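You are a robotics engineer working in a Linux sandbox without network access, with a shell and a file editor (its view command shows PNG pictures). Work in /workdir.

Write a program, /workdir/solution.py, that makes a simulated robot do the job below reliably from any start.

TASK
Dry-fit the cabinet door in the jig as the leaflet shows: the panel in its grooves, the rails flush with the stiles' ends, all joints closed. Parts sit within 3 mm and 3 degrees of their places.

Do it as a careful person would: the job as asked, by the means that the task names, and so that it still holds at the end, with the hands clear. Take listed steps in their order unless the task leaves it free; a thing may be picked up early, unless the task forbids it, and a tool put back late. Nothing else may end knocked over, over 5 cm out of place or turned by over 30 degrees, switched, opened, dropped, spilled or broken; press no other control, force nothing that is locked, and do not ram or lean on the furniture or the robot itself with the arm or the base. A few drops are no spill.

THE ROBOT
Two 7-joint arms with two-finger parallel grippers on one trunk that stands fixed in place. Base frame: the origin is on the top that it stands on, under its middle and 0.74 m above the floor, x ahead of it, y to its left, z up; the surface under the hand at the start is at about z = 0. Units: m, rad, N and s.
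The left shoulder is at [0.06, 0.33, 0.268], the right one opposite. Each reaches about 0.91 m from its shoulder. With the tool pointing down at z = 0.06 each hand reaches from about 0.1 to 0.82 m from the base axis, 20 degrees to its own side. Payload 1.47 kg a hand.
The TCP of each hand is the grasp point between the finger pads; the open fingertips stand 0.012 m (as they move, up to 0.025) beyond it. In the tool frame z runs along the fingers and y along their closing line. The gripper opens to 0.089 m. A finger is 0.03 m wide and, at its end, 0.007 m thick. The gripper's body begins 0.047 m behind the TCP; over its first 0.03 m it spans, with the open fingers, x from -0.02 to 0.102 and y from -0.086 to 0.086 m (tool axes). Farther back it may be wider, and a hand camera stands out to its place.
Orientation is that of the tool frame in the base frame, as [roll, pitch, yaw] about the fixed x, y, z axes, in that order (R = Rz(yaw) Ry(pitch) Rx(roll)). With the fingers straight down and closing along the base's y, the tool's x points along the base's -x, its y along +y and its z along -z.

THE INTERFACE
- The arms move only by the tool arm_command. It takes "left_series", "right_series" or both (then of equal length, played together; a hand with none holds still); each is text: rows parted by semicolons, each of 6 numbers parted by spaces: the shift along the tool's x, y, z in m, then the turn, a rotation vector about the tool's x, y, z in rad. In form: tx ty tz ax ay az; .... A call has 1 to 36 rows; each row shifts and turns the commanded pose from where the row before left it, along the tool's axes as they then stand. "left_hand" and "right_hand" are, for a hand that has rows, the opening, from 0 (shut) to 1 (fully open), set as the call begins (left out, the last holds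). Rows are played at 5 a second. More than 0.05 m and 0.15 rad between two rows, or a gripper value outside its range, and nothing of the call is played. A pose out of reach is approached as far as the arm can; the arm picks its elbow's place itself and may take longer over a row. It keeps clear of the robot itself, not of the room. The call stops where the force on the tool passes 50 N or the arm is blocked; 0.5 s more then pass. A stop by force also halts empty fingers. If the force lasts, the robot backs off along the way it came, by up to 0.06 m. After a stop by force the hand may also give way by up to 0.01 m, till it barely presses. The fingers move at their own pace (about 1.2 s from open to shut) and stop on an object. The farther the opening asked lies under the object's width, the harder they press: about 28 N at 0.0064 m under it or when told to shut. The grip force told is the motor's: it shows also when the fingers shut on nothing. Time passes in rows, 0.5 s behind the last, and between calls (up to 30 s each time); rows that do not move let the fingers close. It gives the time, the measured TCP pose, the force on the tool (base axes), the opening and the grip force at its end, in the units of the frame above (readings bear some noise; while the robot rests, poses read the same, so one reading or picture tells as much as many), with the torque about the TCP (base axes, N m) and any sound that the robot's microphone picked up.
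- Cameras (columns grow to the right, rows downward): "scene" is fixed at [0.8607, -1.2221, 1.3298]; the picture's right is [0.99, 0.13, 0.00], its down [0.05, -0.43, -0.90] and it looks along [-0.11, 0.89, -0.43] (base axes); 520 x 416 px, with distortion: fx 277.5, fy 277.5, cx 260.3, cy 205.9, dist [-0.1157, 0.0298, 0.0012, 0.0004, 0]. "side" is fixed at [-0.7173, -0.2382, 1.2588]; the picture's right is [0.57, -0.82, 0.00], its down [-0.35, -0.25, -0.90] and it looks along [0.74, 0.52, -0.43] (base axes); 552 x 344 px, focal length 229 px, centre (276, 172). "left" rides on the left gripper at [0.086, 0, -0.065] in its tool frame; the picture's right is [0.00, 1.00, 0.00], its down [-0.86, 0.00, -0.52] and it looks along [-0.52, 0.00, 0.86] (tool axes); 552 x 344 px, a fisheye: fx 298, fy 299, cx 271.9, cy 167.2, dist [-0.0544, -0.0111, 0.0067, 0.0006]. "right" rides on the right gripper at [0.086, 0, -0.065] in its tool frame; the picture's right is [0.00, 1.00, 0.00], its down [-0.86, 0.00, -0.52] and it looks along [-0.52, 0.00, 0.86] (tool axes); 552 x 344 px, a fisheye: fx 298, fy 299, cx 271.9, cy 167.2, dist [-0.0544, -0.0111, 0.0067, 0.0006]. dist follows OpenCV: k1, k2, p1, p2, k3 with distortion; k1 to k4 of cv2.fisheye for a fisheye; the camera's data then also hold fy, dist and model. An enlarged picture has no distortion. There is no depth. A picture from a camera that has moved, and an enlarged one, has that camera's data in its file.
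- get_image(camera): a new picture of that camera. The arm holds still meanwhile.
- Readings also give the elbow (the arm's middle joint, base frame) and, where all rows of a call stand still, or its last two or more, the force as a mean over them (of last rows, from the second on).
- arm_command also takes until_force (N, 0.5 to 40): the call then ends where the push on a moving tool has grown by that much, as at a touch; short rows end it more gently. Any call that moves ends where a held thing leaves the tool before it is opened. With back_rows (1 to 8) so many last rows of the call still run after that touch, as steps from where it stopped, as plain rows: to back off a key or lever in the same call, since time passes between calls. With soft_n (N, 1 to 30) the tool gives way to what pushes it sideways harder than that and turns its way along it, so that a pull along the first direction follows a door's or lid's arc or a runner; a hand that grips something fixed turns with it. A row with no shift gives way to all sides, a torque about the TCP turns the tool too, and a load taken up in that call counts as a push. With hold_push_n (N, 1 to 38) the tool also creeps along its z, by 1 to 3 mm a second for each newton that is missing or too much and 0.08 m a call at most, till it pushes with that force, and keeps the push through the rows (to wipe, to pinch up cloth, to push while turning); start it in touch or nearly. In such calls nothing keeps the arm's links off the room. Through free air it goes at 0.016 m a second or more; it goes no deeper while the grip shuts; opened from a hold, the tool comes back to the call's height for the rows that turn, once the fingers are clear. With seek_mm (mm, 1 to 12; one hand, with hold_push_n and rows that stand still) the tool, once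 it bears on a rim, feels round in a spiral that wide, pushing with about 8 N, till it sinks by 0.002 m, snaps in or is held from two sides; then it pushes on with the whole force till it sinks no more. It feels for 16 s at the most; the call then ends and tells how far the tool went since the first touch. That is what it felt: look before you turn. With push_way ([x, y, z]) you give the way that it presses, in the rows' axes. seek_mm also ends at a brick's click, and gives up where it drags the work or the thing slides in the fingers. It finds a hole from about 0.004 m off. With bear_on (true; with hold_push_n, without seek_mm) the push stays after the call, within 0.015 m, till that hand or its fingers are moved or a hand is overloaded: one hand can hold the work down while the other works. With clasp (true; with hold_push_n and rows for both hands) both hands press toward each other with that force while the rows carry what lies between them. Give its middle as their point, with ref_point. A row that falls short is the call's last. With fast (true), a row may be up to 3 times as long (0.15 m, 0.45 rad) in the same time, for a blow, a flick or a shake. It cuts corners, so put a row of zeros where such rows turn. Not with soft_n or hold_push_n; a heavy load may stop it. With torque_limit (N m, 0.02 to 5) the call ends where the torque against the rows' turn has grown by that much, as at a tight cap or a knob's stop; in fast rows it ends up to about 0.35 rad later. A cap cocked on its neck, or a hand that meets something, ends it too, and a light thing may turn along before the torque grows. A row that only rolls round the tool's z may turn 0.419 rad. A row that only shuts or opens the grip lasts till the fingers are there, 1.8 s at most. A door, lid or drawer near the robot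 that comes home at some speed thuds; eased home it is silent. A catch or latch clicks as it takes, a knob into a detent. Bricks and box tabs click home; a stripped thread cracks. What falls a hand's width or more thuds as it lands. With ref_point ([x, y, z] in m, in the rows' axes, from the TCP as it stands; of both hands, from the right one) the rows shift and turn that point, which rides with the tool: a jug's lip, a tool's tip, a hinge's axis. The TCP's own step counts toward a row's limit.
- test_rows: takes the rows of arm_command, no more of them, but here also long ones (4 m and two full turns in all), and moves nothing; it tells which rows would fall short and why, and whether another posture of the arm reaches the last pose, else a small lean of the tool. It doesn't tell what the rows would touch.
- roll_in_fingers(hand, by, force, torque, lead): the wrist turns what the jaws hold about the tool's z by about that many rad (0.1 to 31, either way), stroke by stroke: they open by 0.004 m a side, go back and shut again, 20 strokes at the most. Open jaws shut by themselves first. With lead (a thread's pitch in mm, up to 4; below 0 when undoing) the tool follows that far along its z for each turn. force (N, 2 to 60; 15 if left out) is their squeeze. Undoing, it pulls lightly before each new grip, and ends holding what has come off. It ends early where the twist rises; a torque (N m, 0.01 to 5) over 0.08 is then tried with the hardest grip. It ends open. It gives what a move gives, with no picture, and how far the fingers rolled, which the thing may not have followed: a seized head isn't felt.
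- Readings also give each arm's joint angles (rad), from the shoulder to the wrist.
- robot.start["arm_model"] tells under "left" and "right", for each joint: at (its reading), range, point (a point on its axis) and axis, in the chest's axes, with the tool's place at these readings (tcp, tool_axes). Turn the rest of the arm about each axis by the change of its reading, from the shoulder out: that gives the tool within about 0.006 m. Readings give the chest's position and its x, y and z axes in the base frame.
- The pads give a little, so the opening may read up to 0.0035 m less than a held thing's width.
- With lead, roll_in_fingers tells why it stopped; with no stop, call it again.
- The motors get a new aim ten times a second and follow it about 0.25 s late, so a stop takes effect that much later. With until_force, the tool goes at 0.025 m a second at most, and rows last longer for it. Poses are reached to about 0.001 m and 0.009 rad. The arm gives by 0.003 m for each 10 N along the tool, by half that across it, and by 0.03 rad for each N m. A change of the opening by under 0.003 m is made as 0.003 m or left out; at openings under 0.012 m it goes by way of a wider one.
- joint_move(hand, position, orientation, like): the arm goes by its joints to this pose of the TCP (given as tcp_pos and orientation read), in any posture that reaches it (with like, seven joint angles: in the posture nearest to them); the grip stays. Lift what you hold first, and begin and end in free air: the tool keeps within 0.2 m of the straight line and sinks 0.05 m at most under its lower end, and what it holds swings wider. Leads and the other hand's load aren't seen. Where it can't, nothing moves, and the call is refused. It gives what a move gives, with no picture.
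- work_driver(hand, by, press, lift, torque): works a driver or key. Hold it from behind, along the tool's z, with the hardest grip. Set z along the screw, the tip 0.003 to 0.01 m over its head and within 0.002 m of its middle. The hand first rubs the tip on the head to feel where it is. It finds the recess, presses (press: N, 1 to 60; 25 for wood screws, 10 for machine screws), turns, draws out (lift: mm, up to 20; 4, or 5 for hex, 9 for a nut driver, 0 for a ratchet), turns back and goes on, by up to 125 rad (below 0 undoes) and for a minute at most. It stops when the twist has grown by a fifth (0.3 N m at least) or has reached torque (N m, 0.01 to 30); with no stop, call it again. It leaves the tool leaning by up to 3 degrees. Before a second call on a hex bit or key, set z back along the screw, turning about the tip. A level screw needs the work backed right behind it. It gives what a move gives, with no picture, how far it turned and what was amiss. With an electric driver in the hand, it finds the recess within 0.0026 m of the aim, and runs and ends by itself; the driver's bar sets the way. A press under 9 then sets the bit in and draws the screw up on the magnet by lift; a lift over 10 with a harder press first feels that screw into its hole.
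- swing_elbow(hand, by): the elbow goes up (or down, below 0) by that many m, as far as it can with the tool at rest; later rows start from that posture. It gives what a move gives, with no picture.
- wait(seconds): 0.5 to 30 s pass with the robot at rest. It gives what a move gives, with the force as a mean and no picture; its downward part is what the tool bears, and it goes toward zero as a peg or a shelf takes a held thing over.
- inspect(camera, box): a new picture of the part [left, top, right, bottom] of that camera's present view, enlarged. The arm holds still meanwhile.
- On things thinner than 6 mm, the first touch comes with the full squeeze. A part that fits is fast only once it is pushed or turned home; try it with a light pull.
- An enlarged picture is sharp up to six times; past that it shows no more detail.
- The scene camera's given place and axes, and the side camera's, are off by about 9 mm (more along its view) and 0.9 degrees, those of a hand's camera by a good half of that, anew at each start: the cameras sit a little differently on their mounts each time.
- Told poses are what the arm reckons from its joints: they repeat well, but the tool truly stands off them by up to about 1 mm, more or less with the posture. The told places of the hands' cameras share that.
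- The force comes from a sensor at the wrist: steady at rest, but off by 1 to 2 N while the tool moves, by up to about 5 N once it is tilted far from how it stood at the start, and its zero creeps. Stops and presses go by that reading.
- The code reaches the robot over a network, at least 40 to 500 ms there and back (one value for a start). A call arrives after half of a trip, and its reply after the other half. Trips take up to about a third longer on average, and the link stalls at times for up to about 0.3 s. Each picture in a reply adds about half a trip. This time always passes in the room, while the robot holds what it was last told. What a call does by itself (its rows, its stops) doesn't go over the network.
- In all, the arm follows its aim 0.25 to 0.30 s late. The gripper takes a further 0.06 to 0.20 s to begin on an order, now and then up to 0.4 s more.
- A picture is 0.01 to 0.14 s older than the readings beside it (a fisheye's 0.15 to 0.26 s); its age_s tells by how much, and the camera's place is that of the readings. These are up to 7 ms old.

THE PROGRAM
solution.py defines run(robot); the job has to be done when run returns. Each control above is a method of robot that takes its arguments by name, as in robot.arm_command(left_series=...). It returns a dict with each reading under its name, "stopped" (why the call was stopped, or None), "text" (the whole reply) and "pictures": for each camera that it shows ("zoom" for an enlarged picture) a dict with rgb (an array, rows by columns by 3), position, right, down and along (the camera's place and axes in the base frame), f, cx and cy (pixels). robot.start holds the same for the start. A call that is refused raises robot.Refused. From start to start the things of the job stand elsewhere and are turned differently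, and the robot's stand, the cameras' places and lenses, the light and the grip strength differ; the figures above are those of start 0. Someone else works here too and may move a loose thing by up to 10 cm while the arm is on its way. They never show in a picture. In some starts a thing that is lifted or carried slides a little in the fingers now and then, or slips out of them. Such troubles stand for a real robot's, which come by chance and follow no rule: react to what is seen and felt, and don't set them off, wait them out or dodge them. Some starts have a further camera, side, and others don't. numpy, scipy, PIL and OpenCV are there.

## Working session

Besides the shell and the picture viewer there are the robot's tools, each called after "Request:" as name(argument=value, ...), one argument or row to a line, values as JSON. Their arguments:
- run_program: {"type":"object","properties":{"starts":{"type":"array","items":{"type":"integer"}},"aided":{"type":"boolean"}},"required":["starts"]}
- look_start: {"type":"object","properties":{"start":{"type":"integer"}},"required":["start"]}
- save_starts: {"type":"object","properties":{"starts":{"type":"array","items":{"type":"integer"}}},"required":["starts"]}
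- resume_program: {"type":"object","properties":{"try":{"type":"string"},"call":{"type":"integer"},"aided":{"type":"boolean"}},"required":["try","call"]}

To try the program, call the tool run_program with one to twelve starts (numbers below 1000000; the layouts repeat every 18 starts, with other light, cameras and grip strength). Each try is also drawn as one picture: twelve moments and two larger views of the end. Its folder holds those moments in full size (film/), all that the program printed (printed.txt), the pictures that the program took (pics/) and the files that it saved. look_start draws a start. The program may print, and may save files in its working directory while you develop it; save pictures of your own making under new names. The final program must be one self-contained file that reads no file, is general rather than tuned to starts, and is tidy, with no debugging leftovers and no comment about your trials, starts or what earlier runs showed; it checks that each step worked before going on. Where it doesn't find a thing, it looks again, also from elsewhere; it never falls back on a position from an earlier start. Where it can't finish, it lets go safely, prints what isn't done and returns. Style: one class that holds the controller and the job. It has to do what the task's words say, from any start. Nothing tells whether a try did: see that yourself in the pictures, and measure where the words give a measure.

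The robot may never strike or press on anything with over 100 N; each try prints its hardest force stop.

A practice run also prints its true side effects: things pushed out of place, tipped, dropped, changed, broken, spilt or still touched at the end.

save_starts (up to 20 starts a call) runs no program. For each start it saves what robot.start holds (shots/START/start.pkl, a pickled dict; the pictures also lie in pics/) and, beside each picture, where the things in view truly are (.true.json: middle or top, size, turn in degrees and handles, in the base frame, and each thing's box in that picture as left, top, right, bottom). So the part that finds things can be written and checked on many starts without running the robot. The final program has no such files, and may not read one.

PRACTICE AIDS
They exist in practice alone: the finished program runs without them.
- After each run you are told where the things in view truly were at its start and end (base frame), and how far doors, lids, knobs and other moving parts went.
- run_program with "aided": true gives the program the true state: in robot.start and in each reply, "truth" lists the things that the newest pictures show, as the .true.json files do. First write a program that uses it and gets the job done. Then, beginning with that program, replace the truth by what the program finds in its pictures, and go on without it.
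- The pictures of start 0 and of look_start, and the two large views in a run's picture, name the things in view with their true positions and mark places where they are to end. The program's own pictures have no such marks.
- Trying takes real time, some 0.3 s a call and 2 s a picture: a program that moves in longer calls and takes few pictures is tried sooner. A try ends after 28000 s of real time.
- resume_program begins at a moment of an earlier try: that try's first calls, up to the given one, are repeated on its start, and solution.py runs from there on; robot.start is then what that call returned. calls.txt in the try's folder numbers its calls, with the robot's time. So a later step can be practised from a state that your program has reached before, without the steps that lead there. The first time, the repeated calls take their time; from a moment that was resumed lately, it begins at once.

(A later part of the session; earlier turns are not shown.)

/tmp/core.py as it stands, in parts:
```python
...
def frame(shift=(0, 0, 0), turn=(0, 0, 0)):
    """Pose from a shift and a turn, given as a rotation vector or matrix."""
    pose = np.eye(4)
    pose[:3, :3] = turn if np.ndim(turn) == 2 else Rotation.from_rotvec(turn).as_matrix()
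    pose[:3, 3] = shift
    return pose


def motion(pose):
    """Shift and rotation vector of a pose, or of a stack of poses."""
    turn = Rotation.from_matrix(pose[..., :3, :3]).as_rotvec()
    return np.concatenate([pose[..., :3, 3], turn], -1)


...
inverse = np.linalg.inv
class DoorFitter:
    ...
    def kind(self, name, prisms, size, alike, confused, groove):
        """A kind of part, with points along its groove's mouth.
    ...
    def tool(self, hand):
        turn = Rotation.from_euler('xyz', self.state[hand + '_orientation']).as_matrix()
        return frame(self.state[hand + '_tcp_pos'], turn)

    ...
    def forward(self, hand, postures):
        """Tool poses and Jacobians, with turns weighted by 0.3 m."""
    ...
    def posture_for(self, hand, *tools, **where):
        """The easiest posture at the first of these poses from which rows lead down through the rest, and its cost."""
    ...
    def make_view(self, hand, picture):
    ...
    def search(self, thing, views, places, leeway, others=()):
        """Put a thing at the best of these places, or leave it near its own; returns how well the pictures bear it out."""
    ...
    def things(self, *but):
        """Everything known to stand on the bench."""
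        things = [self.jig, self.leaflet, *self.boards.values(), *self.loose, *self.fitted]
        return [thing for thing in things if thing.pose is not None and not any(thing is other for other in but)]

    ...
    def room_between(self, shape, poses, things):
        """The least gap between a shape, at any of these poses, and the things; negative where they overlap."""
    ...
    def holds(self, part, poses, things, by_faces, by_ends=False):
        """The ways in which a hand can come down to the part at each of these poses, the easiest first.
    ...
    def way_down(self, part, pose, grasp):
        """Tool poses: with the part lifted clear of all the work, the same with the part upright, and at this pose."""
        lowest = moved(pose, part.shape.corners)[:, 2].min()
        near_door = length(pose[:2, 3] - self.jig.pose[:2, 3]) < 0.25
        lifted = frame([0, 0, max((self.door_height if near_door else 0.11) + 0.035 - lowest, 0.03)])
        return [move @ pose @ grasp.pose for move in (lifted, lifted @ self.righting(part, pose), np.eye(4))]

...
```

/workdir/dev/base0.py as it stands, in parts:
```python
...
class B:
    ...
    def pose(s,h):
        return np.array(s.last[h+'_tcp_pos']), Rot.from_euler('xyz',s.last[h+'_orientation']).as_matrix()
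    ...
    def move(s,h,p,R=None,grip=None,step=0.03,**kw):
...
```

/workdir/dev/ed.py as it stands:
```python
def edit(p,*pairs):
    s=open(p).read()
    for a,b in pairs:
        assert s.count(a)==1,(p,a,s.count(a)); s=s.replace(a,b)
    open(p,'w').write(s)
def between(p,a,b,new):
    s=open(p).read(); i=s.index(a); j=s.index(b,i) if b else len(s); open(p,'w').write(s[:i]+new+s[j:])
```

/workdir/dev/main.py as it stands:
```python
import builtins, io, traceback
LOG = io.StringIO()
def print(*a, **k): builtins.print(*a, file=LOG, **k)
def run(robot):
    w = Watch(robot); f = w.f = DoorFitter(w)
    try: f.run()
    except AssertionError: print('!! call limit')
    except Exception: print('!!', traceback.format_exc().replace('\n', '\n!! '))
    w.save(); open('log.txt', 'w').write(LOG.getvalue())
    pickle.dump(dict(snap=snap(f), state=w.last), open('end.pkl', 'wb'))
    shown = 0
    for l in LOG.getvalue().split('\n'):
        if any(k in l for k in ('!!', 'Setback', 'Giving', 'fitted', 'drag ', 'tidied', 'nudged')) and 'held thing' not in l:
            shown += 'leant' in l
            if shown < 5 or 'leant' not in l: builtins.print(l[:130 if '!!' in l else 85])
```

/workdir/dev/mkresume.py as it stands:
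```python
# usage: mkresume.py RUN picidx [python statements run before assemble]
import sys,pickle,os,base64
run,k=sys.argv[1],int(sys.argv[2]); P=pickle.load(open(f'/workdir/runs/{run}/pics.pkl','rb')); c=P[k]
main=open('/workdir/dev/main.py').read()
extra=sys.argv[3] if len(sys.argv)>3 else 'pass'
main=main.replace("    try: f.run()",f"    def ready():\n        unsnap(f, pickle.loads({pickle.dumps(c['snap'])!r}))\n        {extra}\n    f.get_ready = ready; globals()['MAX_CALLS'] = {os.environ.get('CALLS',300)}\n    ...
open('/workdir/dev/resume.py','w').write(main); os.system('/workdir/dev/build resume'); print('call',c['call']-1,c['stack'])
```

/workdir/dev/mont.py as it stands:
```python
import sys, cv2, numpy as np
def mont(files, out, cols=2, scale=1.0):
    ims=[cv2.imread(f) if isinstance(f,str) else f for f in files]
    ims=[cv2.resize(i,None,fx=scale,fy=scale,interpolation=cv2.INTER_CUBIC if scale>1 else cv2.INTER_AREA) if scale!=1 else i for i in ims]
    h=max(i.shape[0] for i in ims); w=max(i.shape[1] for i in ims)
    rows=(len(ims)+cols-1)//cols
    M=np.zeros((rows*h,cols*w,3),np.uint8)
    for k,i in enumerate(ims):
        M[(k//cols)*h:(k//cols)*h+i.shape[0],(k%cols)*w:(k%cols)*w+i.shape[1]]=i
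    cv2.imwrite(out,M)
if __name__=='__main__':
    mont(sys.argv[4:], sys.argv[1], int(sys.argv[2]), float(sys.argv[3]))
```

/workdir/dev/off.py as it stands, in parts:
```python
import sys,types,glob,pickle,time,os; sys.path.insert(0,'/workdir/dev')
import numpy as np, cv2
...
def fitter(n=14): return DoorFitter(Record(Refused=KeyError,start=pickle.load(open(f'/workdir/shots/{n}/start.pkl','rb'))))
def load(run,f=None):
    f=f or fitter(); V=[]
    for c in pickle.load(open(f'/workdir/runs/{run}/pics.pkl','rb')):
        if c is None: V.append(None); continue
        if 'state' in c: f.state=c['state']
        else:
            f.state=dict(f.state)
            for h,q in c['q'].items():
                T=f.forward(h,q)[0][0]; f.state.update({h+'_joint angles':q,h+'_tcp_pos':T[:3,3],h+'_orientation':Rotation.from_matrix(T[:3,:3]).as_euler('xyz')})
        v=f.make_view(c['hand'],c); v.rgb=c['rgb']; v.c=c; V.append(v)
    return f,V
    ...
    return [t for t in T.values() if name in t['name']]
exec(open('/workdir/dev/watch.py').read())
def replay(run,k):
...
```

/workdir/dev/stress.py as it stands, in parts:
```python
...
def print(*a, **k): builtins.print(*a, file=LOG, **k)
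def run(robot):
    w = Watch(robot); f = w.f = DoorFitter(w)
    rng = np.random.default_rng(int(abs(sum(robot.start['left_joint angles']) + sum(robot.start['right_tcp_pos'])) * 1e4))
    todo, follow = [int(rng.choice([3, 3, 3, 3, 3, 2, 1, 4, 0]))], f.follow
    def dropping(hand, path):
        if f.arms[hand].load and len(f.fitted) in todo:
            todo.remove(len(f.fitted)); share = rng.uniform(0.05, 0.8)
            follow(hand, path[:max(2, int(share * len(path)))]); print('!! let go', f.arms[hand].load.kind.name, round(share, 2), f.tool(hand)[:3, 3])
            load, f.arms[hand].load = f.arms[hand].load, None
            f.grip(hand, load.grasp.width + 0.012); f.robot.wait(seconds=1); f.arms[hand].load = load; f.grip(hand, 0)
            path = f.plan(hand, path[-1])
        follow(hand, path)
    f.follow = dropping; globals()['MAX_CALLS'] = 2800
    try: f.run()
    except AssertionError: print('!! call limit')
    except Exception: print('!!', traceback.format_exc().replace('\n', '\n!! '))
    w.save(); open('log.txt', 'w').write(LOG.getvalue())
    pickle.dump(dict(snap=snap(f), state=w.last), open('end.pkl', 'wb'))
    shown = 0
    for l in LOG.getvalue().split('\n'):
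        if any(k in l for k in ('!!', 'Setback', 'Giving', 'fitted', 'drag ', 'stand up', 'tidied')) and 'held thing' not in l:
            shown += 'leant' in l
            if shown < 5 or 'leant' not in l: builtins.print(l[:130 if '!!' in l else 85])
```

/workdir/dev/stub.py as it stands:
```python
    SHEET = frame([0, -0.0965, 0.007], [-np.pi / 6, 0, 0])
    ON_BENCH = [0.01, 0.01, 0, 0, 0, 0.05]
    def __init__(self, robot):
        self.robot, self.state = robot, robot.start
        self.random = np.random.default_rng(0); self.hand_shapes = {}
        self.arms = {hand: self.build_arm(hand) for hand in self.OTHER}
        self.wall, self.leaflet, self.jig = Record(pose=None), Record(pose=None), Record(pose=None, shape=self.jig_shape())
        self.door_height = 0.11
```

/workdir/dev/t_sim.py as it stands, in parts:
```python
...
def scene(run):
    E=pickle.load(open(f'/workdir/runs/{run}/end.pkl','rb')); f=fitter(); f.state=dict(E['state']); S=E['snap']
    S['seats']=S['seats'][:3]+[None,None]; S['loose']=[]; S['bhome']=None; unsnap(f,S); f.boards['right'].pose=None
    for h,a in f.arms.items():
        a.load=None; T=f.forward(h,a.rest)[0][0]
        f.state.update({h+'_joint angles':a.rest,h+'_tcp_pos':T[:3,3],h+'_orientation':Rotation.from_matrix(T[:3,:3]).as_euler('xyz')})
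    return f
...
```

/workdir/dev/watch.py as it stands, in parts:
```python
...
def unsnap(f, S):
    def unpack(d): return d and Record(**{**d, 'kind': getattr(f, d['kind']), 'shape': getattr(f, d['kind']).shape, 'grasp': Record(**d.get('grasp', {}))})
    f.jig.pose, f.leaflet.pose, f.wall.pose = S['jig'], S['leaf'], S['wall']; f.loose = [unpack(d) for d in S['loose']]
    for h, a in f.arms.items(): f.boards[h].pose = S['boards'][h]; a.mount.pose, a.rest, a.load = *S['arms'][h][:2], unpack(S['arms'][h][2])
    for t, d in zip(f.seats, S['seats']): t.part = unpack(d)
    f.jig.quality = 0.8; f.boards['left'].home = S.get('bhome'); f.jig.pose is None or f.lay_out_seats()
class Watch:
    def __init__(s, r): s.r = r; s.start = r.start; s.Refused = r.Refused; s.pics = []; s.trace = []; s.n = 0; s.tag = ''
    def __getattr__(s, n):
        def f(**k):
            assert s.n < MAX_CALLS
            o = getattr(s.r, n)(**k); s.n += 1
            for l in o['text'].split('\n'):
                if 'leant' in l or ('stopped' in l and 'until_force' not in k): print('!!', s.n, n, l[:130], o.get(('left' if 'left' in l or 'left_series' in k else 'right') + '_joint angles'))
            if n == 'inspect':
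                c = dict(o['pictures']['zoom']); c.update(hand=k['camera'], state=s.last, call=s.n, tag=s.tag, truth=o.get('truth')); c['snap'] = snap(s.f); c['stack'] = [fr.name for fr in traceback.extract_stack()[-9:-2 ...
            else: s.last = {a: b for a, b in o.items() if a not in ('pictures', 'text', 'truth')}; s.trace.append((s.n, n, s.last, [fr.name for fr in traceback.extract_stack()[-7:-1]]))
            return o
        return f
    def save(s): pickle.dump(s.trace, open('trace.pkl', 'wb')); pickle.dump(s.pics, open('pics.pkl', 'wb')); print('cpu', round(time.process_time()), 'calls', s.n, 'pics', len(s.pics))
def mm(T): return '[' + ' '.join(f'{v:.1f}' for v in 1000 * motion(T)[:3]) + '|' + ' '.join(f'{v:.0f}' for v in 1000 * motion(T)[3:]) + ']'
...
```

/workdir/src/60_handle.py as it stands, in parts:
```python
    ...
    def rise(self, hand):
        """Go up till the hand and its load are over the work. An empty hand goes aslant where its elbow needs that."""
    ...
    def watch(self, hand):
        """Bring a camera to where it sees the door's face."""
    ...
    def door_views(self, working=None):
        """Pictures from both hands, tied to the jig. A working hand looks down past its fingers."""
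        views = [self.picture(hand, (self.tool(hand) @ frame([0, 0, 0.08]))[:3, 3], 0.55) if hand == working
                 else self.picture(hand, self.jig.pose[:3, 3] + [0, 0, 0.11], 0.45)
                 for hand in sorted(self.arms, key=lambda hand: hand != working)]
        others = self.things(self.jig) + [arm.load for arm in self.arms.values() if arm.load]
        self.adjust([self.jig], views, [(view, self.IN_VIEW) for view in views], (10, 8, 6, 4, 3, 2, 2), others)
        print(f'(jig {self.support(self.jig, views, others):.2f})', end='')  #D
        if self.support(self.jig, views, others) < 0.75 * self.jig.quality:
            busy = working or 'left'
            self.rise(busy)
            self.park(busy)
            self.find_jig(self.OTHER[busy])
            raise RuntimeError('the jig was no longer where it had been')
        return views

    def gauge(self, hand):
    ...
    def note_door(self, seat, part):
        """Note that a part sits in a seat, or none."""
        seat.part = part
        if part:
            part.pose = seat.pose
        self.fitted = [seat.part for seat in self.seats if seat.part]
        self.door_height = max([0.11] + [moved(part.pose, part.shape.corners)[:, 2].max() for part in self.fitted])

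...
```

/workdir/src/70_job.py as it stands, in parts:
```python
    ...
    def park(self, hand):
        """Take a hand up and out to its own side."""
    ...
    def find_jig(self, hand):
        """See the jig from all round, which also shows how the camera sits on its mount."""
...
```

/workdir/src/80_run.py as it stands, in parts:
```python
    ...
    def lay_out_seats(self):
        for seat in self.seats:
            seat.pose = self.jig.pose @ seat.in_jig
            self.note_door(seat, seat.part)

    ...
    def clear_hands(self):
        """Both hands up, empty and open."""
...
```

```bash
cd /workdir && cat > dev/t_moved.py <<'E'
import sys; sys.path.insert(0,'/workdir/dev')
from off import *
exec(open('/workdir/dev/watch.py').read().split('class Watch')[0])
rng=np.random.default_rng(int(sys.argv[2])); runs=[f'045_start{n}' for n in (312,313,315,316,317,318,320,321,323)]
for n in range(int(sys.argv[1])):
    run=runs[n%len(runs)]; E=pickle.load(open(f'/workdir/runs/{run}/end.pkl','rb')); f=fitter(); unsnap(f,E['snap']); f.state=dict(E['state'])
    a=rng.uniform(0,2*np.pi); f.jig.pose=frame([.1*np.cos(a),.1*np.sin(a),0])@f.jig.pose
    if f.room_between(f.jig.shape,f.jig.pose,[f.leaflet])<0.003: continue
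    def put(h,q):
        T=f.forward(h,q)[0][0]; f.state=dict(f.state); f.state.update({h+'_joint angles':q,h+'_tcp_pos':T[:3,3],h+'_orientation':Rotation.from_matrix(T[:3,:3]).as_euler('xyz')})
    f.travel=put; parts=[s.part for s in f.seats]
    for s in f.seats: s.part=None
    f.lay_out_seats(); res=[]; t=time.time()
    for s,p in zip(f.seats,parts):
        for h in f.arms: put(h,f.arms[h].rest)
        H=sorted([h for turn in p.kind.alike for h in f.holds(p,[s.pose@turn],[f.bench,*f.things()],True)],key=lambda h:h.cost); r=''
        for hand in f.arms:
            hs=[h for h in H if h.hand==hand]
            if hs:
                for h in f.arms: put(h,f.arms[h].rest)
                put(hand,hs[0].postures[0])
                try: f.watch(f.OTHER[hand]); r+=hand[0]
                except RuntimeError: r+='('+hand[0]+'!)'
        res.append(r or 'NONE'); f.note_door(s,p)
    for h in f.arms: put(h,f.arms[h].rest)
    try: [f.watch(h) for h in f.arms]; res.append('ok')
    except RuntimeError as e: res.append(str(e))
    print(run[-3:],motion(f.jig.pose)[[0,1,5]].round(2),*res,round(time.time()-t),flush=True)
E
(timeout 500 dev/py dev/t_moved.py 27 1 > /tmp/a.txt 2>&1 &  timeout 500 dev/py dev/t_moved.py 27 2 > /tmp/b.txt 2>&1; wait); cat /tmp/a.txt /tmp/b.txt
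```

```text
313 [ 0.57 -0.09  3.02] lr lr lr lr lr ok 5
315 [0.54 0.2  2.99] lr lr lr lr lr ok 5
316 [ 0.65 -0.    2.02] lr lr lr l lr ok 5
317 [0.51 0.16 2.03] lr lr lr lr lr ok 6
320 [ 0.5  -0.06  2.04] lr lr lr lr lr ok 6
312 [0.55 0.05 2.48] lr lr lr lr lr ok 6
313 [ 0.48 -0.16  3.02] lr lr lr lr lr ok 6
316 [0.5  0.12 2.02] lr lr lr lr lr ok 6
317 [ 0.57 -0.03  2.03] lr lr lr lr lr ok 6
318 [0.49 0.08 3.07] lr lr lr lr lr ok 6
321 [0.59 0.13 1.  ] lr lr lr lr lr ok 6
312 [0.48 0.13 2.48] lr lr lr lr lr ok 6
313 [0.47 0.04 3.02] lr lr lr lr lr ok 6
315 [0.48 0.02 2.99] lr lr lr lr lr ok 6
316 [0.53 0.13 2.02] lr lr lr lr lr ok 6
317 [0.45 0.08 2.03] lr lr lr lr lr ok 7
318 [ 0.63 -0.03  3.07] lr lr lr lr lr ok 5
320 [0.55 0.01 2.04] lr lr lr lr lr ok 6
321 [ 0.51 -0.04  1.  ] lr lr lr lr lr ok 7
312 [0.44 0.13 2.48] lr lr lr lr lr ok 6
313 [0.45 0.03 3.02] lr lr lr lr lr ok 6
315 [0.52 0.03 2.99] lr lr lr lr lr ok 6
316 [0.64 0.08 2.02] l l l l l ok 4
317 [0.47 0.01 2.03] lr lr lr lr lr ok 7
318 [ 0.51 -0.12  3.07] lr lr lr lr lr ok 6
320 [0.49 0.12 2.04] lr lr lr lr lr ok 6
321 [0.62 0.09 1.  ] lr lr lr lr lr ok 6
323 [0.46 0.09 0.19] lr lr lr lr lr ok 6
315 [0.54 0.2  2.99] lr lr lr lr lr ok 5
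316 [0.46 0.07 2.02] lr lr lr lr lr ok 7
317 [ 0.5  -0.02  2.03] lr lr lr lr lr ok 7
321 [0.62 0.03 1.  ] lr lr lr lr lr ok 6
313 [0.52 0.03 3.02] lr lr lr lr lr ok 6
316 [0.45 0.02 2.02] lr lr lr lr lr ok 7
317 [0.63 0.   2.03] lr lr lr lr lr ok 6
318 [ 0.54 -0.12  3.07] lr lr lr lr lr ok 6
320 [0.41 0.12 2.04] lr lr lr lr lr ok 7
321 [0.61 0.01 1.  ] lr lr lr lr lr ok 6
```

```bash
cd /workdir; CALLS=900 dev/py dev/mkresume.py 045_start322 25
```

```text
call 290 ['<module>', 'run', 'run', 'assemble', 'fill', 'examine', 'views_of']
```

Request:
resume_program(
  try="runs/045_start322",
  call=290,
)

```text
start 322: the program ran to its end; ended at 1796 s after 495 calls; force stops 0; side effects: none; picture: runs/046_start322/film.png
truly, at the start (base frame, m): door jig middle [0.455, 0.062, 0.055], turned 92.0 degrees; grooved stile middle [0.435, -0.13, 0.029], turned -2.0 degrees; tenoned rail middle [0.36, 0.395, 0.047], turned -65.0 degrees; tenoned rail middle [0.588, 0.302, 0.047], turned -149.0 degrees; thin door panel middle [0.44, 0.372, 0.056], turned 90.0 degrees; grooved stile middle [0.485, -0.311, 0.038], turned 166.0 degrees; rail board middle [0.485, 0.372, 0.012], turned 90.0 degrees; leaflet middle [0.177, -0.046, 0.133], turned 87.0 degrees
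truly, at the end (base frame, m): door jig middle [0.555, 0.065, 0.055], turned 93.0 degrees; grooved stile middle [0.555, 0.065, 0.049], turned 94.0 degrees; tenoned rail middle [0.561, -0.027, 0.115], turned 93.0 degrees; tenoned rail middle [0.549, 0.156, 0.115], turned -86.0 degrees; thin door panel middle [0.555, 0.065, 0.114], turned 93.0 degrees; grooved stile middle [0.555, 0.066, 0.182], turned -86.0 degrees; rail board middle [0.487, 0.372, 0.012], turned 90.0 degrees; stile board middle [0.494, -0.277, 0.011], turned 76.0 degrees
51 Setback: the jig was no longer where it had been.
The door is dry-fitted.
```

```bash
cd /workdir; rm -rf backup/src_047; cp -r src backup/src_047; grep -E 'jig|check|calibr|Setb' runs/046_start322/log.txt | cut -c1-130 | sed -n '1,8p;$p'; grep -E 'check' runs/046_start322/log.txt | sed -E 's/<[0-9]+>//g' | cut -c1-40 | tr '\n' ';'
python3 - <<'E'
s=open('/workdir/dev/main.py').read()
s=s.replace("    try: f.run()","""    rng = np.random.default_rng(int(abs(sum(robot.start['left_joint angles']) + sum(robot.start['right_tcp_pos'])) * 1e4))
    todo, set_in = [int(k) for k in rng.choice(5, 2, replace=False)], f.set_in
    def shifted(seat, hold):
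        if len(f.fitted) in todo:
            todo.remove(len(f.fitted)); a, d = rng.uniform(0, 6.28), rng.choice([0.012, 0.03, 0.06, 0.1]); move = frame([d * np.cos(a), d * np.sin(a), 0])
            if (move @ f.jig.pose)[0, 3] < 0.44: move[0, 3] *= -1
            f.jig.pose = move @ f.jig.pose; f.lay_out_seats(); hold.goal = move @ hold.goal; print('!! shifted', len(f.fitted), move[:2, 3])
            part = f.arms[hold.hand].load; q = f.posture_for(hold.hand, *f.way_down(part, hold.goal, hold.grasp))[0]
            if q is not None: hold.postures = [q]
        return set_in(seat, hold)
    f.set_in = shifted
    try: f.run()""")
open('/workdir/dev/shift.py','w').write(s)
E
dev/build shift
```

```text
<5><6>(jig 0.20)<7><8><9><10>calibrate right 0.79 [0.5552 0.0658 1.6372] [-3.1 5.8 -5.9|-3 0 -10]
51 Setback: the jig was no longer where it had been.
<11><12>(jig 0.79)<13><14><15><16>   find stile [0.87, 0.6, 0.52]
<22><23>(jig 0.77)   gauge 0.65 [0.68, 0.77] slip [-0.4 -1.1 1.7|1 -2 3] off [0.5 -0.0 33.0|2 -6 -3]
<24><25>(jig 0.79)   gauge 0.76 [0.73, 0.78] slip [0.4 -0.9 -0.9|-0 -1 5] off [1.0 -1.2 -1.0|2 2 1]
<26><27>(jig 0.81)   check bottom stile 0.86 [0.6 0.0 -0.7|0 1 2]
<33><34>(jig 0.82)   gauge 0.74 [0.88, 0.78] slip [1.8 1.7 0.4|2 -7 -3] off [3.6 -0.6 -28.2|6 -8 2]
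<35><36>(jig 0.81)   gauge 0.76 [0.88, 0.78] slip [-0.6 0.3 0.6|0 4 -1] off [0.4 0.7 -0.2|-1 6 2]
   check top stile 0.8 [1.0 0.1 0.3|0 -1 1]
(jig 0.81)   check bottom stile 0.86 [0.;(jig 0.83)   check bottom stile 0.82 [0.;   check first rail 0.78 [0.3 0.0 -0.3|0;(jig 0.81)   check bottom stile 0.8 [0.3;   check first rail 0.83 [-0.0 0.1 -0.1|;   check second rail 0.68 [0.3 0.2 0.3|-;(jig 0.81)   check bottom stile 0.64 [0.;   check first rail 0.8 [0.2 -0.0 -0.2|-;   check second rail 0.67 [0.4 -0.0 0.4|;   check panel 0.68 [0.2 -0.2 -0.2|0 5 -;(jig 0.81)   check bottom stile 0.57 [-0;   check first rail 0.73 [-0.8 -0.0 -0.0;   check second rail 0.58 [0.9 0.0 0.0|-;   check top stile 0.83 [0.4 0.1 1.0|0 -;(jig 0.79)   check bottom stile 0.54 [-0;   check first rail 0.75 [-0.7 -0.0 -0.0;   check second rail 0.6 [0.3 0.0 0.0|0 ;   check top stile 0.8 [1.0 0.1 0.3|0 -1;
```

Request:
run_program(
  starts=[324,325,326,327,328,329,330,331],
)

```text
start 324: the program ran to its end; ended at 2610 s after 1186 calls; force stops 0; side effects: none; picture: runs/047_start324/film.png
truly, at the start (base frame, m): door jig middle [0.466, 0.02, 0.055], turned -102.0 degrees; grooved stile middle [0.539, -0.248, 0.038], turned -179.0 degrees; tenoned rail middle [0.585, 0.445, 0.047], turned 179.0 degrees; tenoned rail middle [0.362, 0.337, 0.015], turned -174.0 degrees; thin door panel middle [0.43, 0.389, 0.056], turned 86.0 degrees; grooved stile middle [0.518, -0.283, 0.038], turned -180.0 degrees; leaflet middle [0.197, 0.043, 0.133], turned 80.0 degrees; rail board middle [0.475, 0.387, 0.012], turned 86.0 degrees; stile board middle [0.518, -0.248, 0.011], turned 90.0 degrees
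truly, at the end (base frame, m): door jig middle [0.466, 0.02, 0.055], turned -102.0 degrees; grooved stile middle [0.466, 0.019, 0.049], turned -102.0 degrees; tenoned rail middle [0.485, 0.11, 0.115], turned -102.0 degrees; tenoned rail middle [0.447, -0.07, 0.115], turned 78.0 degrees; thin door panel middle [0.466, 0.02, 0.114], turned -102.0 degrees; grooved stile middle [0.466, 0.019, 0.182], turned -102.0 degrees; rail board middle [0.472, 0.388, 0.012], turned 88.0 degrees; stile board middle [0.518, -0.248, 0.011], turned 90.0 degrees
!! shifted 3 [ 0.0294 -0.0956]
748 Setback: the jig was no longer where it had been.
!! shifted 4 [ 0.0793 -0.0609]
1048 Setback: the jig was no longer where it had been.
The door is dry-fitted.

start 325: the program ran to its end; ended at 2518 s after 1245 calls; force stops 0; side effects: none; picture: runs/047_start325/film.png
truly, at the start (base frame, m): door jig middle [0.529, 0.128, 0.055], turned -2.0 degrees; grooved stile middle [0.508, -0.056, 0.029], turned 4.0 degrees; tenoned rail middle [0.379, 0.455, 0.047], turned -105.0 degrees; tenoned rail middle [0.472, 0.571, 0.051], turned 94.0 degrees; thin door panel middle [0.443, 0.493, 0.056], turned 89.0 degrees; grooved stile middle [0.498, -0.202, 0.038], turned -179.0 degrees; leaflet middle [0.19, 0.045, 0.133], turned 98.0 degrees; stile board middle [0.498, -0.167, 0.011], turned 91.0 degrees
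truly, at the end (base frame, m): door jig middle [0.529, 0.128, 0.055], turned -2.0 degrees; grooved stile middle [0.53, 0.128, 0.049], turned -2.0 degrees; tenoned rail middle [0.438, 0.131, 0.115], turned -2.0 degrees; tenoned rail middle [0.621, 0.125, 0.115], turned 178.0 degrees; thin door panel middle [0.53, 0.128, 0.114], turned -2.0 degrees; grooved stile middle [0.529, 0.128, 0.182], turned -2.0 degrees; rail board middle [0.492, 0.492, 0.012], turned 89.0 degrees; stile board middle [0.498, -0.166, 0.011], turned 91.0 degrees
283 Setback: the stile is no longer where it was.
!! shifted 1 [-0.0384  0.0923]
459 Setback: the rail slipped out of the left hand.
486 Setback: the jig was no longer where it had been.
694 Setback: the rail slipped out of the left hand.
778 Setback: the rail slipped out of the left hand.
!! shifted 4 [0.027 0.013]
1061 Setback: the stile slipped out of the right hand.
1086 Setback: the jig was no longer where it had been.
The door is dry-fitted.

start 326: the program ran to its end; ended at 2658 s after 1142 calls; force stops 0; side effects: none; picture: runs/047_start326/film.png
truly, at the start (base frame, m): door jig middle [0.502, 0.016, 0.055], turned 163.0 degrees; grooved stile middle [0.525, -0.197, 0.034], turned -41.0 degrees; tenoned rail middle [0.35, 0.405, 0.047], turned -109.0 degrees; tenoned rail middle [0.451, 0.393, 0.051], turned -70.0 degrees; thin door panel middle [0.417, 0.403, 0.056], turned 110.0 degrees; grooved stile middle [0.461, -0.32, 0.038], turned 156.0 degrees; leaflet middle [0.184, -0.006, 0.133], turned 93.0 degrees
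truly, at the end (base frame, m): door jig middle [0.502, 0.016, 0.055], turned 163.0 degrees; grooved stile middle [0.503, 0.015, 0.049], turned -17.0 degrees; tenoned rail middle [0.415, 0.043, 0.115], turned -17.0 degrees; tenoned rail middle [0.59, -0.012, 0.115], turned 163.0 degrees; thin door panel middle [0.503, 0.015, 0.114], turned -17.0 degrees; grooved stile middle [0.502, 0.016, 0.182], turned 163.0 degrees; rail board middle [0.463, 0.42, 0.012], turned 110.0 degrees; stile board middle [0.476, -0.287, 0.011], turned 66.0 degrees
truly, parts that move: work light head turns from 0 (shut) to 60 (open) degrees: 0 at the start, 0 to 0 on the way, 0 at the end; teal box front wall turns from 90 (shut) to 0 (open) degrees: 0 at the start, 0 to 0 on the way, 0 at the end
!! shifted 1 [-0.0135  0.0991]
490 Setback: the rail slipped out of the right hand.
517 Setback: the jig was no longer where it had been.
!! shifted 3 [-0.0191  0.0569]
849 Setback: the jig was no longer where it had been.
The door is dry-fitted.

start 327: the program ran to its end; ended at 3897 s after 1736 calls; force stops 0; side effects: none; picture: runs/047_start327/film.png
truly, at the start (base frame, m): 
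truly, at the end (base frame, m): door jig middle [0.524, 0.01, 0.055], turned 146.0 degrees; grooved stile middle [0.523, 0.01, 0.049], turned 146.0 degrees; tenoned rail middle [0.448, 0.06, 0.115], turned -34.0 degrees; tenoned rail middle [0.6, -0.041, 0.115], turned 146.0 degrees; thin door panel middle [0.524, 0.01, 0.114], turned -34.0 degrees; grooved stile middle [0.524, 0.01, 0.182], turned 146.0 degrees; rail board middle [0.475, 0.424, 0.012], turned 74.0 degrees; stile board middle [0.508, -0.287, 0.011], turned 73.0 degrees
!! shifted 0 [-0.012   0.0007]
303 Setback: the jig was no longer where it had been.
!! shifted 1 [-0.0224 -0.0557]
472 Setback: the jig was no longer where it had been.
   drag left rail [0.361 0.41  0.014] to [0.31 0.44] 0.0 2 [ 0.3 -0.4 -0.9] 0.056 6
   drag left rail [0.36  0.41  0.015] to [0.31 0.44] -0.0 2 [ 0.3 -0.4 -0.9] 0.056 6
   drag left rail [0.353 0.415 0.015] to [0.31 0.44] -0.0 2 [ 0.3 -0.4 -0.9] 0.056 6
   drag left rail [0.35  0.415 0.01 ] to [0.31 0.44] 0.0 2 [ 0.1 -0.4 -0.9] 0.056 6
1097 Setback: the rail slipped out of the left hand.
1180 Setback: the rail slipped out of the right hand.
1640 Setback: the stile slipped out of the right hand.
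The door is dry-fitted.

start 328: the program ran to its end; ended at 3567 s after 1632 calls; force stops 0; side effects: none; picture: runs/047_start328/film.png
truly, at the start (base frame, m): door jig middle [0.503, 0.039, 0.055], turned -91.0 degrees; grooved stile middle [0.452, -0.171, 0.029], turned 6.0 degrees; tenoned rail middle [0.367, 0.371, 0.047], turned -97.0 degrees; tenoned rail middle [0.463, 0.261, 0.014], turned 101.0 degrees; thin door panel middle [0.444, 0.387, 0.056], turned 92.0 degrees; grooved stile middle [0.516, -0.335, 0.038], turned -179.0 degrees; leaflet middle [0.206, 0.033, 0.133], turned 92.0 degrees; stile board middle [0.516, -0.3, 0.011], turned 91.0 degrees
truly, at the end (base frame, m): door jig middle [0.503, 0.039, 0.055], turned -91.0 degrees; grooved stile middle [0.503, 0.04, 0.049], turned 89.0 degrees; tenoned rail middle [0.505, 0.131, 0.115], turned -91.0 degrees; tenoned rail middle [0.502, -0.053, 0.115], turned 89.0 degrees; thin door panel middle [0.503, 0.039, 0.114], turned 89.0 degrees; grooved stile middle [0.504, 0.04, 0.182], turned -91.0 degrees; stile board middle [0.516, -0.3, 0.011], turned 91.0 degrees; rail board middle [0.493, 0.392, 0.012], turned 93.0 degrees
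truly, parts that move: work light head turns from 0 (shut) to 60 (open) degrees: 0 at the start, 0 to 0 on the way, 0 at the end
!! shifted 2 [0.0259 0.0966]
456 Setback: the jig was no longer where it had been.
593 Setback: the rail slipped out of the left hand.
!! shifted 3 [ 0.0249 -0.0168]
818 Setback: the panel slipped out of the left hand.
861 Setback: the jig was no longer where it had been.
   drag left board [ 0.489  0.39  -0.   ] to [0.489 0.57 ] -0.0 2 [ 0.  0. -1.] 0.048
   drag left panel [0.378 0.392 0.003] to [0.608 0.284] -0.79 9 [ 0.2 -0.4 -0.9] 0.08
   drag left panel [0.601 0.293 0.003] to [0.631 0.116] -0.6 8 [-0.1  0.1 -1. ] 0.069
   drag left panel [0.671 0.186 0.003] to [0.631 0.116] -0.23 6 [-0.1 -0.  -1. ] 0.08
The door is dry-fitted.
<190><191><192><193>   drag left board [ 0.493  0.568 -0.   ] to [0.489 0.39 ] -0.0 2

start 329: the program ran to its end; ended at 5342 s after 2542 calls; force stops 0; side effects: door rail b on the floor; picture: runs/047_start329/film.png
truly, at the start (base frame, m): door jig middle [0.45, 0.02, 0.055], turned 25.0 degrees; grooved stile middle [0.435, -0.205, 0.01], turned 14.0 degrees; tenoned rail middle [0.611, 0.449, 0.047], turned 74.0 degrees; tenoned rail middle [0.586, 0.337, 0.047], turned 83.0 degrees; thin door panel middle [0.421, 0.341, 0.056], turned 114.0 degrees; grooved stile middle [0.511, -0.339, 0.038], turned -161.0 degrees; leaflet middle [0.174, 0.041, 0.133], turned 89.0 degrees
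truly, at the end (base frame, m): door jig middle [0.45, 0.02, 0.055], turned 25.0 degrees; grooved stile middle [0.45, 0.02, 0.049], turned 25.0 degrees; tenoned rail middle [0.533, 0.059, 0.115], turned -155.0 degrees; tenoned rail middle [1.717, 0.987, -0.73], turned -59.0 degrees; thin door panel middle [0.421, 0.341, 0.056], turned 114.0 degrees; grooved stile middle [0.511, -0.339, 0.038], turned -161.0 degrees; rail board middle [0.462, 0.359, 0.012], turned 114.0 degrees; stile board middle [0.5, -0.306, 0.011], turned 109.0 degrees
truly, parts that move: work light head turns from 0 (shut) to 60 (open) degrees: 0 at the start, 0 to 0 on the way, 0 at the end
!! shifted 2 [ 0.0555 -0.0832]
453 Setback: the jig was no longer where it had been.
457 Setback: the rail slipped out of the left hand.
773 Setback: no rail can be grasped.
1033 Setback: no rail can be grasped.
1349 Setback: no rail can be grasped.
1659 Setback: no rail can be grasped.
1993 Setback: no rail can be grasped.
2318 Setback: no rail can be grasped.
2538 Setback: no rail can be grasped.
Giving up: no rail can be grasped. Not done: second rail, panel, top stile, the last

start 330: the program ran to its end; ended at 2066 s after 1008 calls; force stops 0; side effects: none; picture: runs/047_start330/film.png
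truly, at the start (base frame, m): door jig middle [0.446, 0.035, 0.055], turned 143.0 degrees; grooved stile middle [0.511, -0.151, 0.029], turned 175.0 degrees; tenoned rail middle [0.359, 0.338, 0.047], turned 43.0 degrees; tenoned rail middle [0.613, 0.275, 0.047], turned 58.0 degrees; thin door panel middle [0.42, 0.349, 0.056], turned 82.0 degrees; grooved stile middle [0.505, -0.344, 0.038], turned -171.0 degrees; leaflet middle [0.165, 0.003, 0.133], turned 87.0 degrees; stile board middle [0.499, -0.31, 0.011], turned 99.0 degrees
truly, at the end (base frame, m): door jig middle [0.446, 0.035, 0.055], turned 142.0 degrees; grooved stile middle [0.446, 0.035, 0.049], turned 143.0 degrees; tenoned rail middle [0.373, 0.092, 0.115], turned -38.0 degrees; tenoned rail middle [0.519, -0.021, 0.115], turned 142.0 degrees; thin door panel middle [0.446, 0.035, 0.114], turned 142.0 degrees; grooved stile middle [0.448, 0.034, 0.182], turned -38.0 degrees; stile board middle [0.499, -0.308, 0.011], turned 98.0 degrees; rail board middle [0.463, 0.344, 0.012], turned 83.0 degrees
truly, parts that move: work light head turns from 0 (shut) to 60 (open) degrees: 0 at the start, 0 to 0 on the way, 0 at the end
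!! shifted 2 [0.0975 0.0223]
505 Setback: the jig was no longer where it had been.
!! shifted 4 [0.0989 0.0147]
906 Setback: the jig was no longer where it had been.
The door is dry-fitted.

start 331: the program ran to its end; ended at 4908 s after 1807 calls; force stops 0; side effects: none; picture: runs/047_start331/film.png
truly, at the start (base frame, m): door jig middle [0.477, -0.062, 0.055], turned 173.0 degrees; grooved stile middle [0.485, -0.388, 0.029], turned 167.0 degrees; tenoned rail middle [0.604, 0.239, 0.047], turned -56.0 degrees; tenoned rail middle [0.491, 0.42, 0.042], turned -86.0 degrees; thin door panel middle [0.456, 0.387, 0.056], turned 94.0 degrees; grooved stile middle [0.547, -0.285, 0.038], turned -177.0 degrees; stile board middle [0.545, -0.25, 0.011], turned 93.0 degrees; leaflet middle [0.169, 0.016, 0.133], turned 88.0 degrees; rail board middle [0.505, 0.39, 0.012], turned 94.0 degrees
truly, at the end (base frame, m): door jig middle [0.477, -0.062, 0.055], turned 173.0 degrees; grooved stile middle [0.477, -0.062, 0.049], turned 173.0 degrees; tenoned rail middle [0.569, -0.074, 0.115], turned 173.0 degrees; tenoned rail middle [0.386, -0.05, 0.115], turned -7.0 degrees; thin door panel middle [0.477, -0.062, 0.114], turned 173.0 degrees; grooved stile middle [0.478, -0.062, 0.182], turned 173.0 degrees; stile board middle [0.545, -0.25, 0.011], turned 93.0 degrees; rail board middle [0.502, 0.393, 0.012], turned 94.0 degrees
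318 Setback: the rail slipped out of the left hand.
!! shifted 1 [ 0.0706 -0.0708]
519 Setback: the jig was no longer where it had been.
!! shifted 3 [-0.0247 -0.017 ]
778 Setback: the panel slipped out of the left hand.
821 Setback: the jig was no longer where it had been.
   drag right panel [0.366 0.21  0.003] to [0.474 0.065] 0.12 11 [ 0.1  0.1 -1. ] 0.0
973 Setback: something is in the way to the panel.
   drag right panel [0.52  0.12  0.003] to [0.514 0.06 ] 0.07 3 [ 0.1  0.1 -1. ] 0.08
1155 Setback: the panel slipped out of the left hand.
   drag left board [ 0.501  0.388 -0.   ] to [0.501 0.568] 0.0 2 [ 0. -0. -1.] 0.048 
   drag left panel [0.517 0.025 0.016] to [0.61 0.1 ] -0.0 2 [-0.4 -0.2 -0.9] 0.055 6
   nudged None [-1.1 -0.9 -0.1|-4 -2 1]
   drag left panel [0.557 0.043 0.013] to [0.53 0.1 ] -0.0 2 [ 0.2 -0.4 -0.9] 0.08 3
   nudged None [0.7 0.4 0.8|4 0 -2]
   drag right panel [0.551 0.053 0.007] to [0.61 0.08] 0.0 2 [ 0.   0.1 -1. ] 0.0 5
   nudged None [-1.0 0.8 0.6|-4 -1 2]
   drag left panel [0.603 0.064 0.003] to [0.514 0.06 ] -0.31 5 [ 0.1  0.  -1. ] 0.06
The door is dry-fitted.
<260><261><262><263>   drag left board [ 0.501  0.566 -0.   ] to [0.501 0.388] 0.0 2
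```

```bash
cd /workdir; dev/py - <<'E'
import pickle,numpy as np
T=pickle.load(open('/workdir/runs/047_start329/trace.pkl','rb'))
for n,name,s,st in T:
    if 412<=n<=424 or 450<=n<=464: print(n,name[:5],st[-4:],np.round(s['left_tcp_pos'],3),s['left_contact_force'],s['left_grip_width'],s['stopped'] and s['stopped'][:40])
E
grep -n -B3 -A6 'shifted' runs/047_start329/log.txt | cut -c1-140; ls runs/047_start329/film | head -20
```

```text
413 arm_c ['fetch', 'take', 'grip', 'play'] [0.592 0.372 0.12 ] [1.0, -0.1, 0.6] 0.0448 None
414 wait ['fill', 'fetch', 'take', 'force'] [0.592 0.372 0.12 ] [0.9, -0.1, 0.6] 0.0448 None
415 arm_c ['fetch', 'take', 'feel', 'play'] [0.587 0.342 0.068] [0.9, 0.1, 0.5] 0.0448 None
416 arm_c ['fetch', 'take', 'grip', 'play'] [0.587 0.342 0.068] [0.9, -0.1, 0.7] 0.0192 None
417 arm_c ['fetch', 'lift', 'feel', 'play'] [0.586 0.342 0.093] [0.4, 0.0, -0.4] 0.0192 None
418 wait ['fill', 'fetch', 'lift', 'force'] [0.586 0.342 0.093] [0.8, -0.1, -0.4] 0.0192 None
419 arm_c ['lift', 'rise', 'feel', 'play'] [0.587 0.343 0.208] [0.8, 0.0, -0.3] 0.0192 None
420 arm_c ['set_in', 'travel', 'follow', 'play'] [0.548 0.24  0.239] [-0.6, 0.1, -1.1] 0.0192 None
421 arm_c ['set_in', 'travel', 'follow', 'play'] [0.497 0.143 0.248] [0.7, -0.6, 0.2] 0.0192 None
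422 arm_c ['set_in', 'travel', 'follow', 'play'] [0.469 0.046 0.269] [0.6, -0.3, -0.1] 0.0188 None
423 arm_c ['set_in', 'travel', 'follow', 'play'] [ 0.434 -0.064  0.28 ] [-0.5, -0.2, -1.0] 0.0188 None
424 arm_c ['set_in', 'travel', 'follow', 'play'] [ 0.427 -0.099  0.267] [-0.6, 0.3, -1.1] 0.0188 None
450 arm_c ['aim', 'travel', 'follow', 'play'] [0.629 0.494 0.289] [0.5, 0.1, -0.7] 0.0188 None
451 arm_c ['aim', 'travel', 'follow', 'play'] [0.629 0.494 0.289] [0.5, 0.2, -0.8] 0.0188 None
452 wait ['door_views', 'find_jig', 'views_of', 'picture'] [0.629 0.494 0.289] [0.5, 0.1, -0.8] 0.0188 None
454 arm_c ['assemble', 'clear_hands', 'grip', 'play'] [0.629 0.494 0.289] [0.6, 0.2, -0.9] 0.0188 None
455 arm_c ['park', 'travel', 'follow', 'play'] [0.629 0.494 0.289] [0.5, 0.1, -0.8] 0.0188 None
456 arm_c ['park', 'travel', 'follow', 'play'] [0.629 0.494 0.289] [0.4, 0.1, -0.8] 0.0188 None
457 arm_c ['put_down', 'travel', 'follow', 'play'] [0.61  0.436 0.264] [0.1, 0.0, -0.5] 0.0 stopped in row 6 (left hand): the held t
458 arm_c ['assemble', 'clear_hands', 'grip', 'play'] [0.61  0.436 0.263] [0.2, 0.2, -0.7] 0.0888 None
459 arm_c ['park', 'travel', 'follow', 'play'] [0.63  0.494 0.29 ] [0.6, -0.1, -0.5] 0.0888 None
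460 swing ['clear_hands', 'park', 'travel', 'swing'] [0.63  0.495 0.29 ] [0.3, 0.2, -0.4] 0.0888 None
461 arm_c ['assemble', 'clear_hands', 'grip', 'play'] [0.63  0.495 0.29 ] [0.4, 0.2, -0.3] 0.0888 None
462 arm_c ['aim', 'travel', 'follow', 'play'] [0.511 0.274 0.256] [0.6, -0.7, 0.3] 0.0888 None
463 swing ['watch', 'aim', 'travel', 'swing'] [0.511 0.275 0.256] [0.5, -0.7, 0.6] 0.0888 None
464 arm_c ['aim', 'travel', 'follow', 'play'] [0.511 0.274 0.256] [0.5, -0.8, 0.5] 0.0888 None
49-<67>   sight left 0.86 [-0.1 -0.4 0.3|-0 -0 0]
50-   gripped 0.0192 [0.9, -0.1, 0.7] [-0.2 0.1 0.8|-0 3 -9]
51-   weight rail 1.0 False
52:!! shifted 2 [ 0.0555 -0.0832]
53-<68><69>(jig 0.18)<70><71><72><73>calibrate right 0.86 [0.451  0.0211 0.423 ] [0.8 -0.9 3.0|-2 -17 9]
54-453 Setback: the jig was no longer where it had been.
55-!! 457 arm_command stopped in row 6 (left hand): the held thing left the tool; the commanded pose is now the measured one [0.442, 0.581, 
56-457 Setback: the rail slipped out of the left hand.
57-<74><75>(jig 0.76)   check bottom stile 0.71 [-0.1 -0.0 -0.0|0 -0 0]
58-   check first rail 0.76 [-0.2 -0.1 0.0|0 -0 -0]
00_0s.png
01_103s.png
02_228s.png
03_575s.png
04_993s.png
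05_1362s.png
06_1860s.png
07_2541s.png
08_3291s.png
09_4050s.png
10_4726s.png
11_5342s.png
```

```bash
cd /workdir && cat > /tmp/e.py <<'E'
import sys; sys.path.insert(0,'/workdir/dev')
from ed import edit
edit('/workdir/src/60_handle.py',
('''            busy = working or 'left'
            self.rise(busy)
            self.park(busy)
            self.find_jig(self.OTHER[busy])
            raise RuntimeError('the jig was no longer where it had been')
        return views
''','''            self.glimpse_jig(views)
            self.clear_hands()
            self.find_jig('right')
            raise RuntimeError('the jig was no longer where it had been')
        return views

    def glimpse_jig(self, views):
        """Tell roughly where the jig has gone, so that the hands can be cleared without meeting it."""
        for view in views:
            view.pose = np.eye(4)
        shifts, loads = np.arange(-0.112, 0.12, 0.007), [arm.load for arm in self.arms.values() if arm.load]
        places = self.jig.pose @ self.places(shifts, shifts, np.arange(-0.3, 0.31, 0.05))
        quality =  #D
        self.search(self.jig, views, places, self.ON_BENCH, loads)
        self.lay_out_seats()
'''.replace("        quality =  #D\n","")))
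E
dev/py /tmp/e.py; cat > dev/t_glimpse.py <<'E'
import sys; sys.path.insert(0,'/workdir/dev')
from off import *
exec(open('/workdir/dev/watch.py').read().split('class Watch')[0])
for run in sys.argv[1:]:
    f=fitter(); P=pickle.load(open(f'/workdir/runs/{run}/pics.pkl','rb'))
    for i in range(2,len(P)-5):
        if 'find_jig' in P[i]['stack'] and 'door_views' in P[i]['stack'] and 'find_jig' not in P[i-1]['stack']:
            unsnap(f,P[i-2]['snap']); V=[]; true=next(c for c in P[i:] if 'find_jig' not in c['stack'])['snap']['jig']
            for c in P[i-2:i]: f.state=c['state']; V.append(f.make_view(c['hand'],c))
            for h,a in f.arms.items():
                if a.load: a.load.pose=f.tool(h)@a.load.in_hand
            old=f.jig.pose; t=time.time(); f.glimpse_jig(V); print(run,len(f.fitted),mm(inverse(true)@old),'->',mm(inverse(true)@f.jig.pose),round(time.time()-t,1),flush=True)
E
dev/py dev/t_glimpse.py 046_start322 047_start32{4,5,6,7,8,9} 047_start33{0,1}
```

```text
046_start322 0 [3.1 99.8 0.0|-0 -0 -29] -> [-1.1 -0.3 0.0|-0 -0 -1] 1.2
047_start324 3 [-87.4 -48.8 -0.0|0 0 15] -> [-0.5 0.4 -0.0|0 0 12] 0.5
047_start324 4 [-42.2 -91.0 0.0|-0 -0 -14] -> [-40.4 29.0 0.0|-0 -0 -20] 0.6
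047_start325 1 [-41.8 90.7 0.0|-0 0 -16] -> [-0.1 -1.1 0.0|-0 0 -4] 0.6
047_start325 4 [27.6 14.3 -0.0|0 -0 7] -> [0.5 0.6 -0.0|0 -0 3] 0.5
047_start326 1 [-42.5 90.6 -0.0|-0 -0 4] -> [0.8 0.1 0.0|-0 -0 7] 0.6
047_start326 3 [-35.6 48.4 -0.0|0 -0 -11] -> [-0.9 -0.4 -0.0|0 -0 -7] 0.6
047_start327 0 [-10.3 -5.9 0.0|0 -0 -8] -> [-0.4 0.4 0.0|-0 -0 -11] 0.5
047_start327 1 [12.7 -59.3 0.0|0 0 13] -> [-0.0 -0.4 0.0|-0 0 4] 0.5
047_start328 2 [97.3 -23.3 0.0|-0 0 18] -> [13.0 -0.1 0.0|-0 0 20] 0.6
047_start328 3 [-16.0 -23.9 -0.0|-0 -0 -7] -> [0.5 2.1 -0.0|-0 -0 7] 0.6
047_start329 2 [14.7 -99.0 -0.0|0 0 15] -> [-1.1 -1.4 -0.0|0 0 9] 0.5
047_start330 2 [63.7 77.0 -0.0|0 -0 -5] -> [-1.4 1.5 -0.0|0 -0 -12] 0.7
047_start330 4 [70.4 71.6 -0.0|0 0 30] -> [1.6 -1.7 -0.0|0 0 41] 0.5
047_start331 1 [79.5 -61.2 -0.0|0 0 8] -> [96.8 -137.8 -0.0|0 0 55] 0.5
047_start331 3 [-23.7 -22.6 -0.0|-0 0 -6] -> [-0.1 -1.9 -0.0|-0 0 -5] 0.6
```

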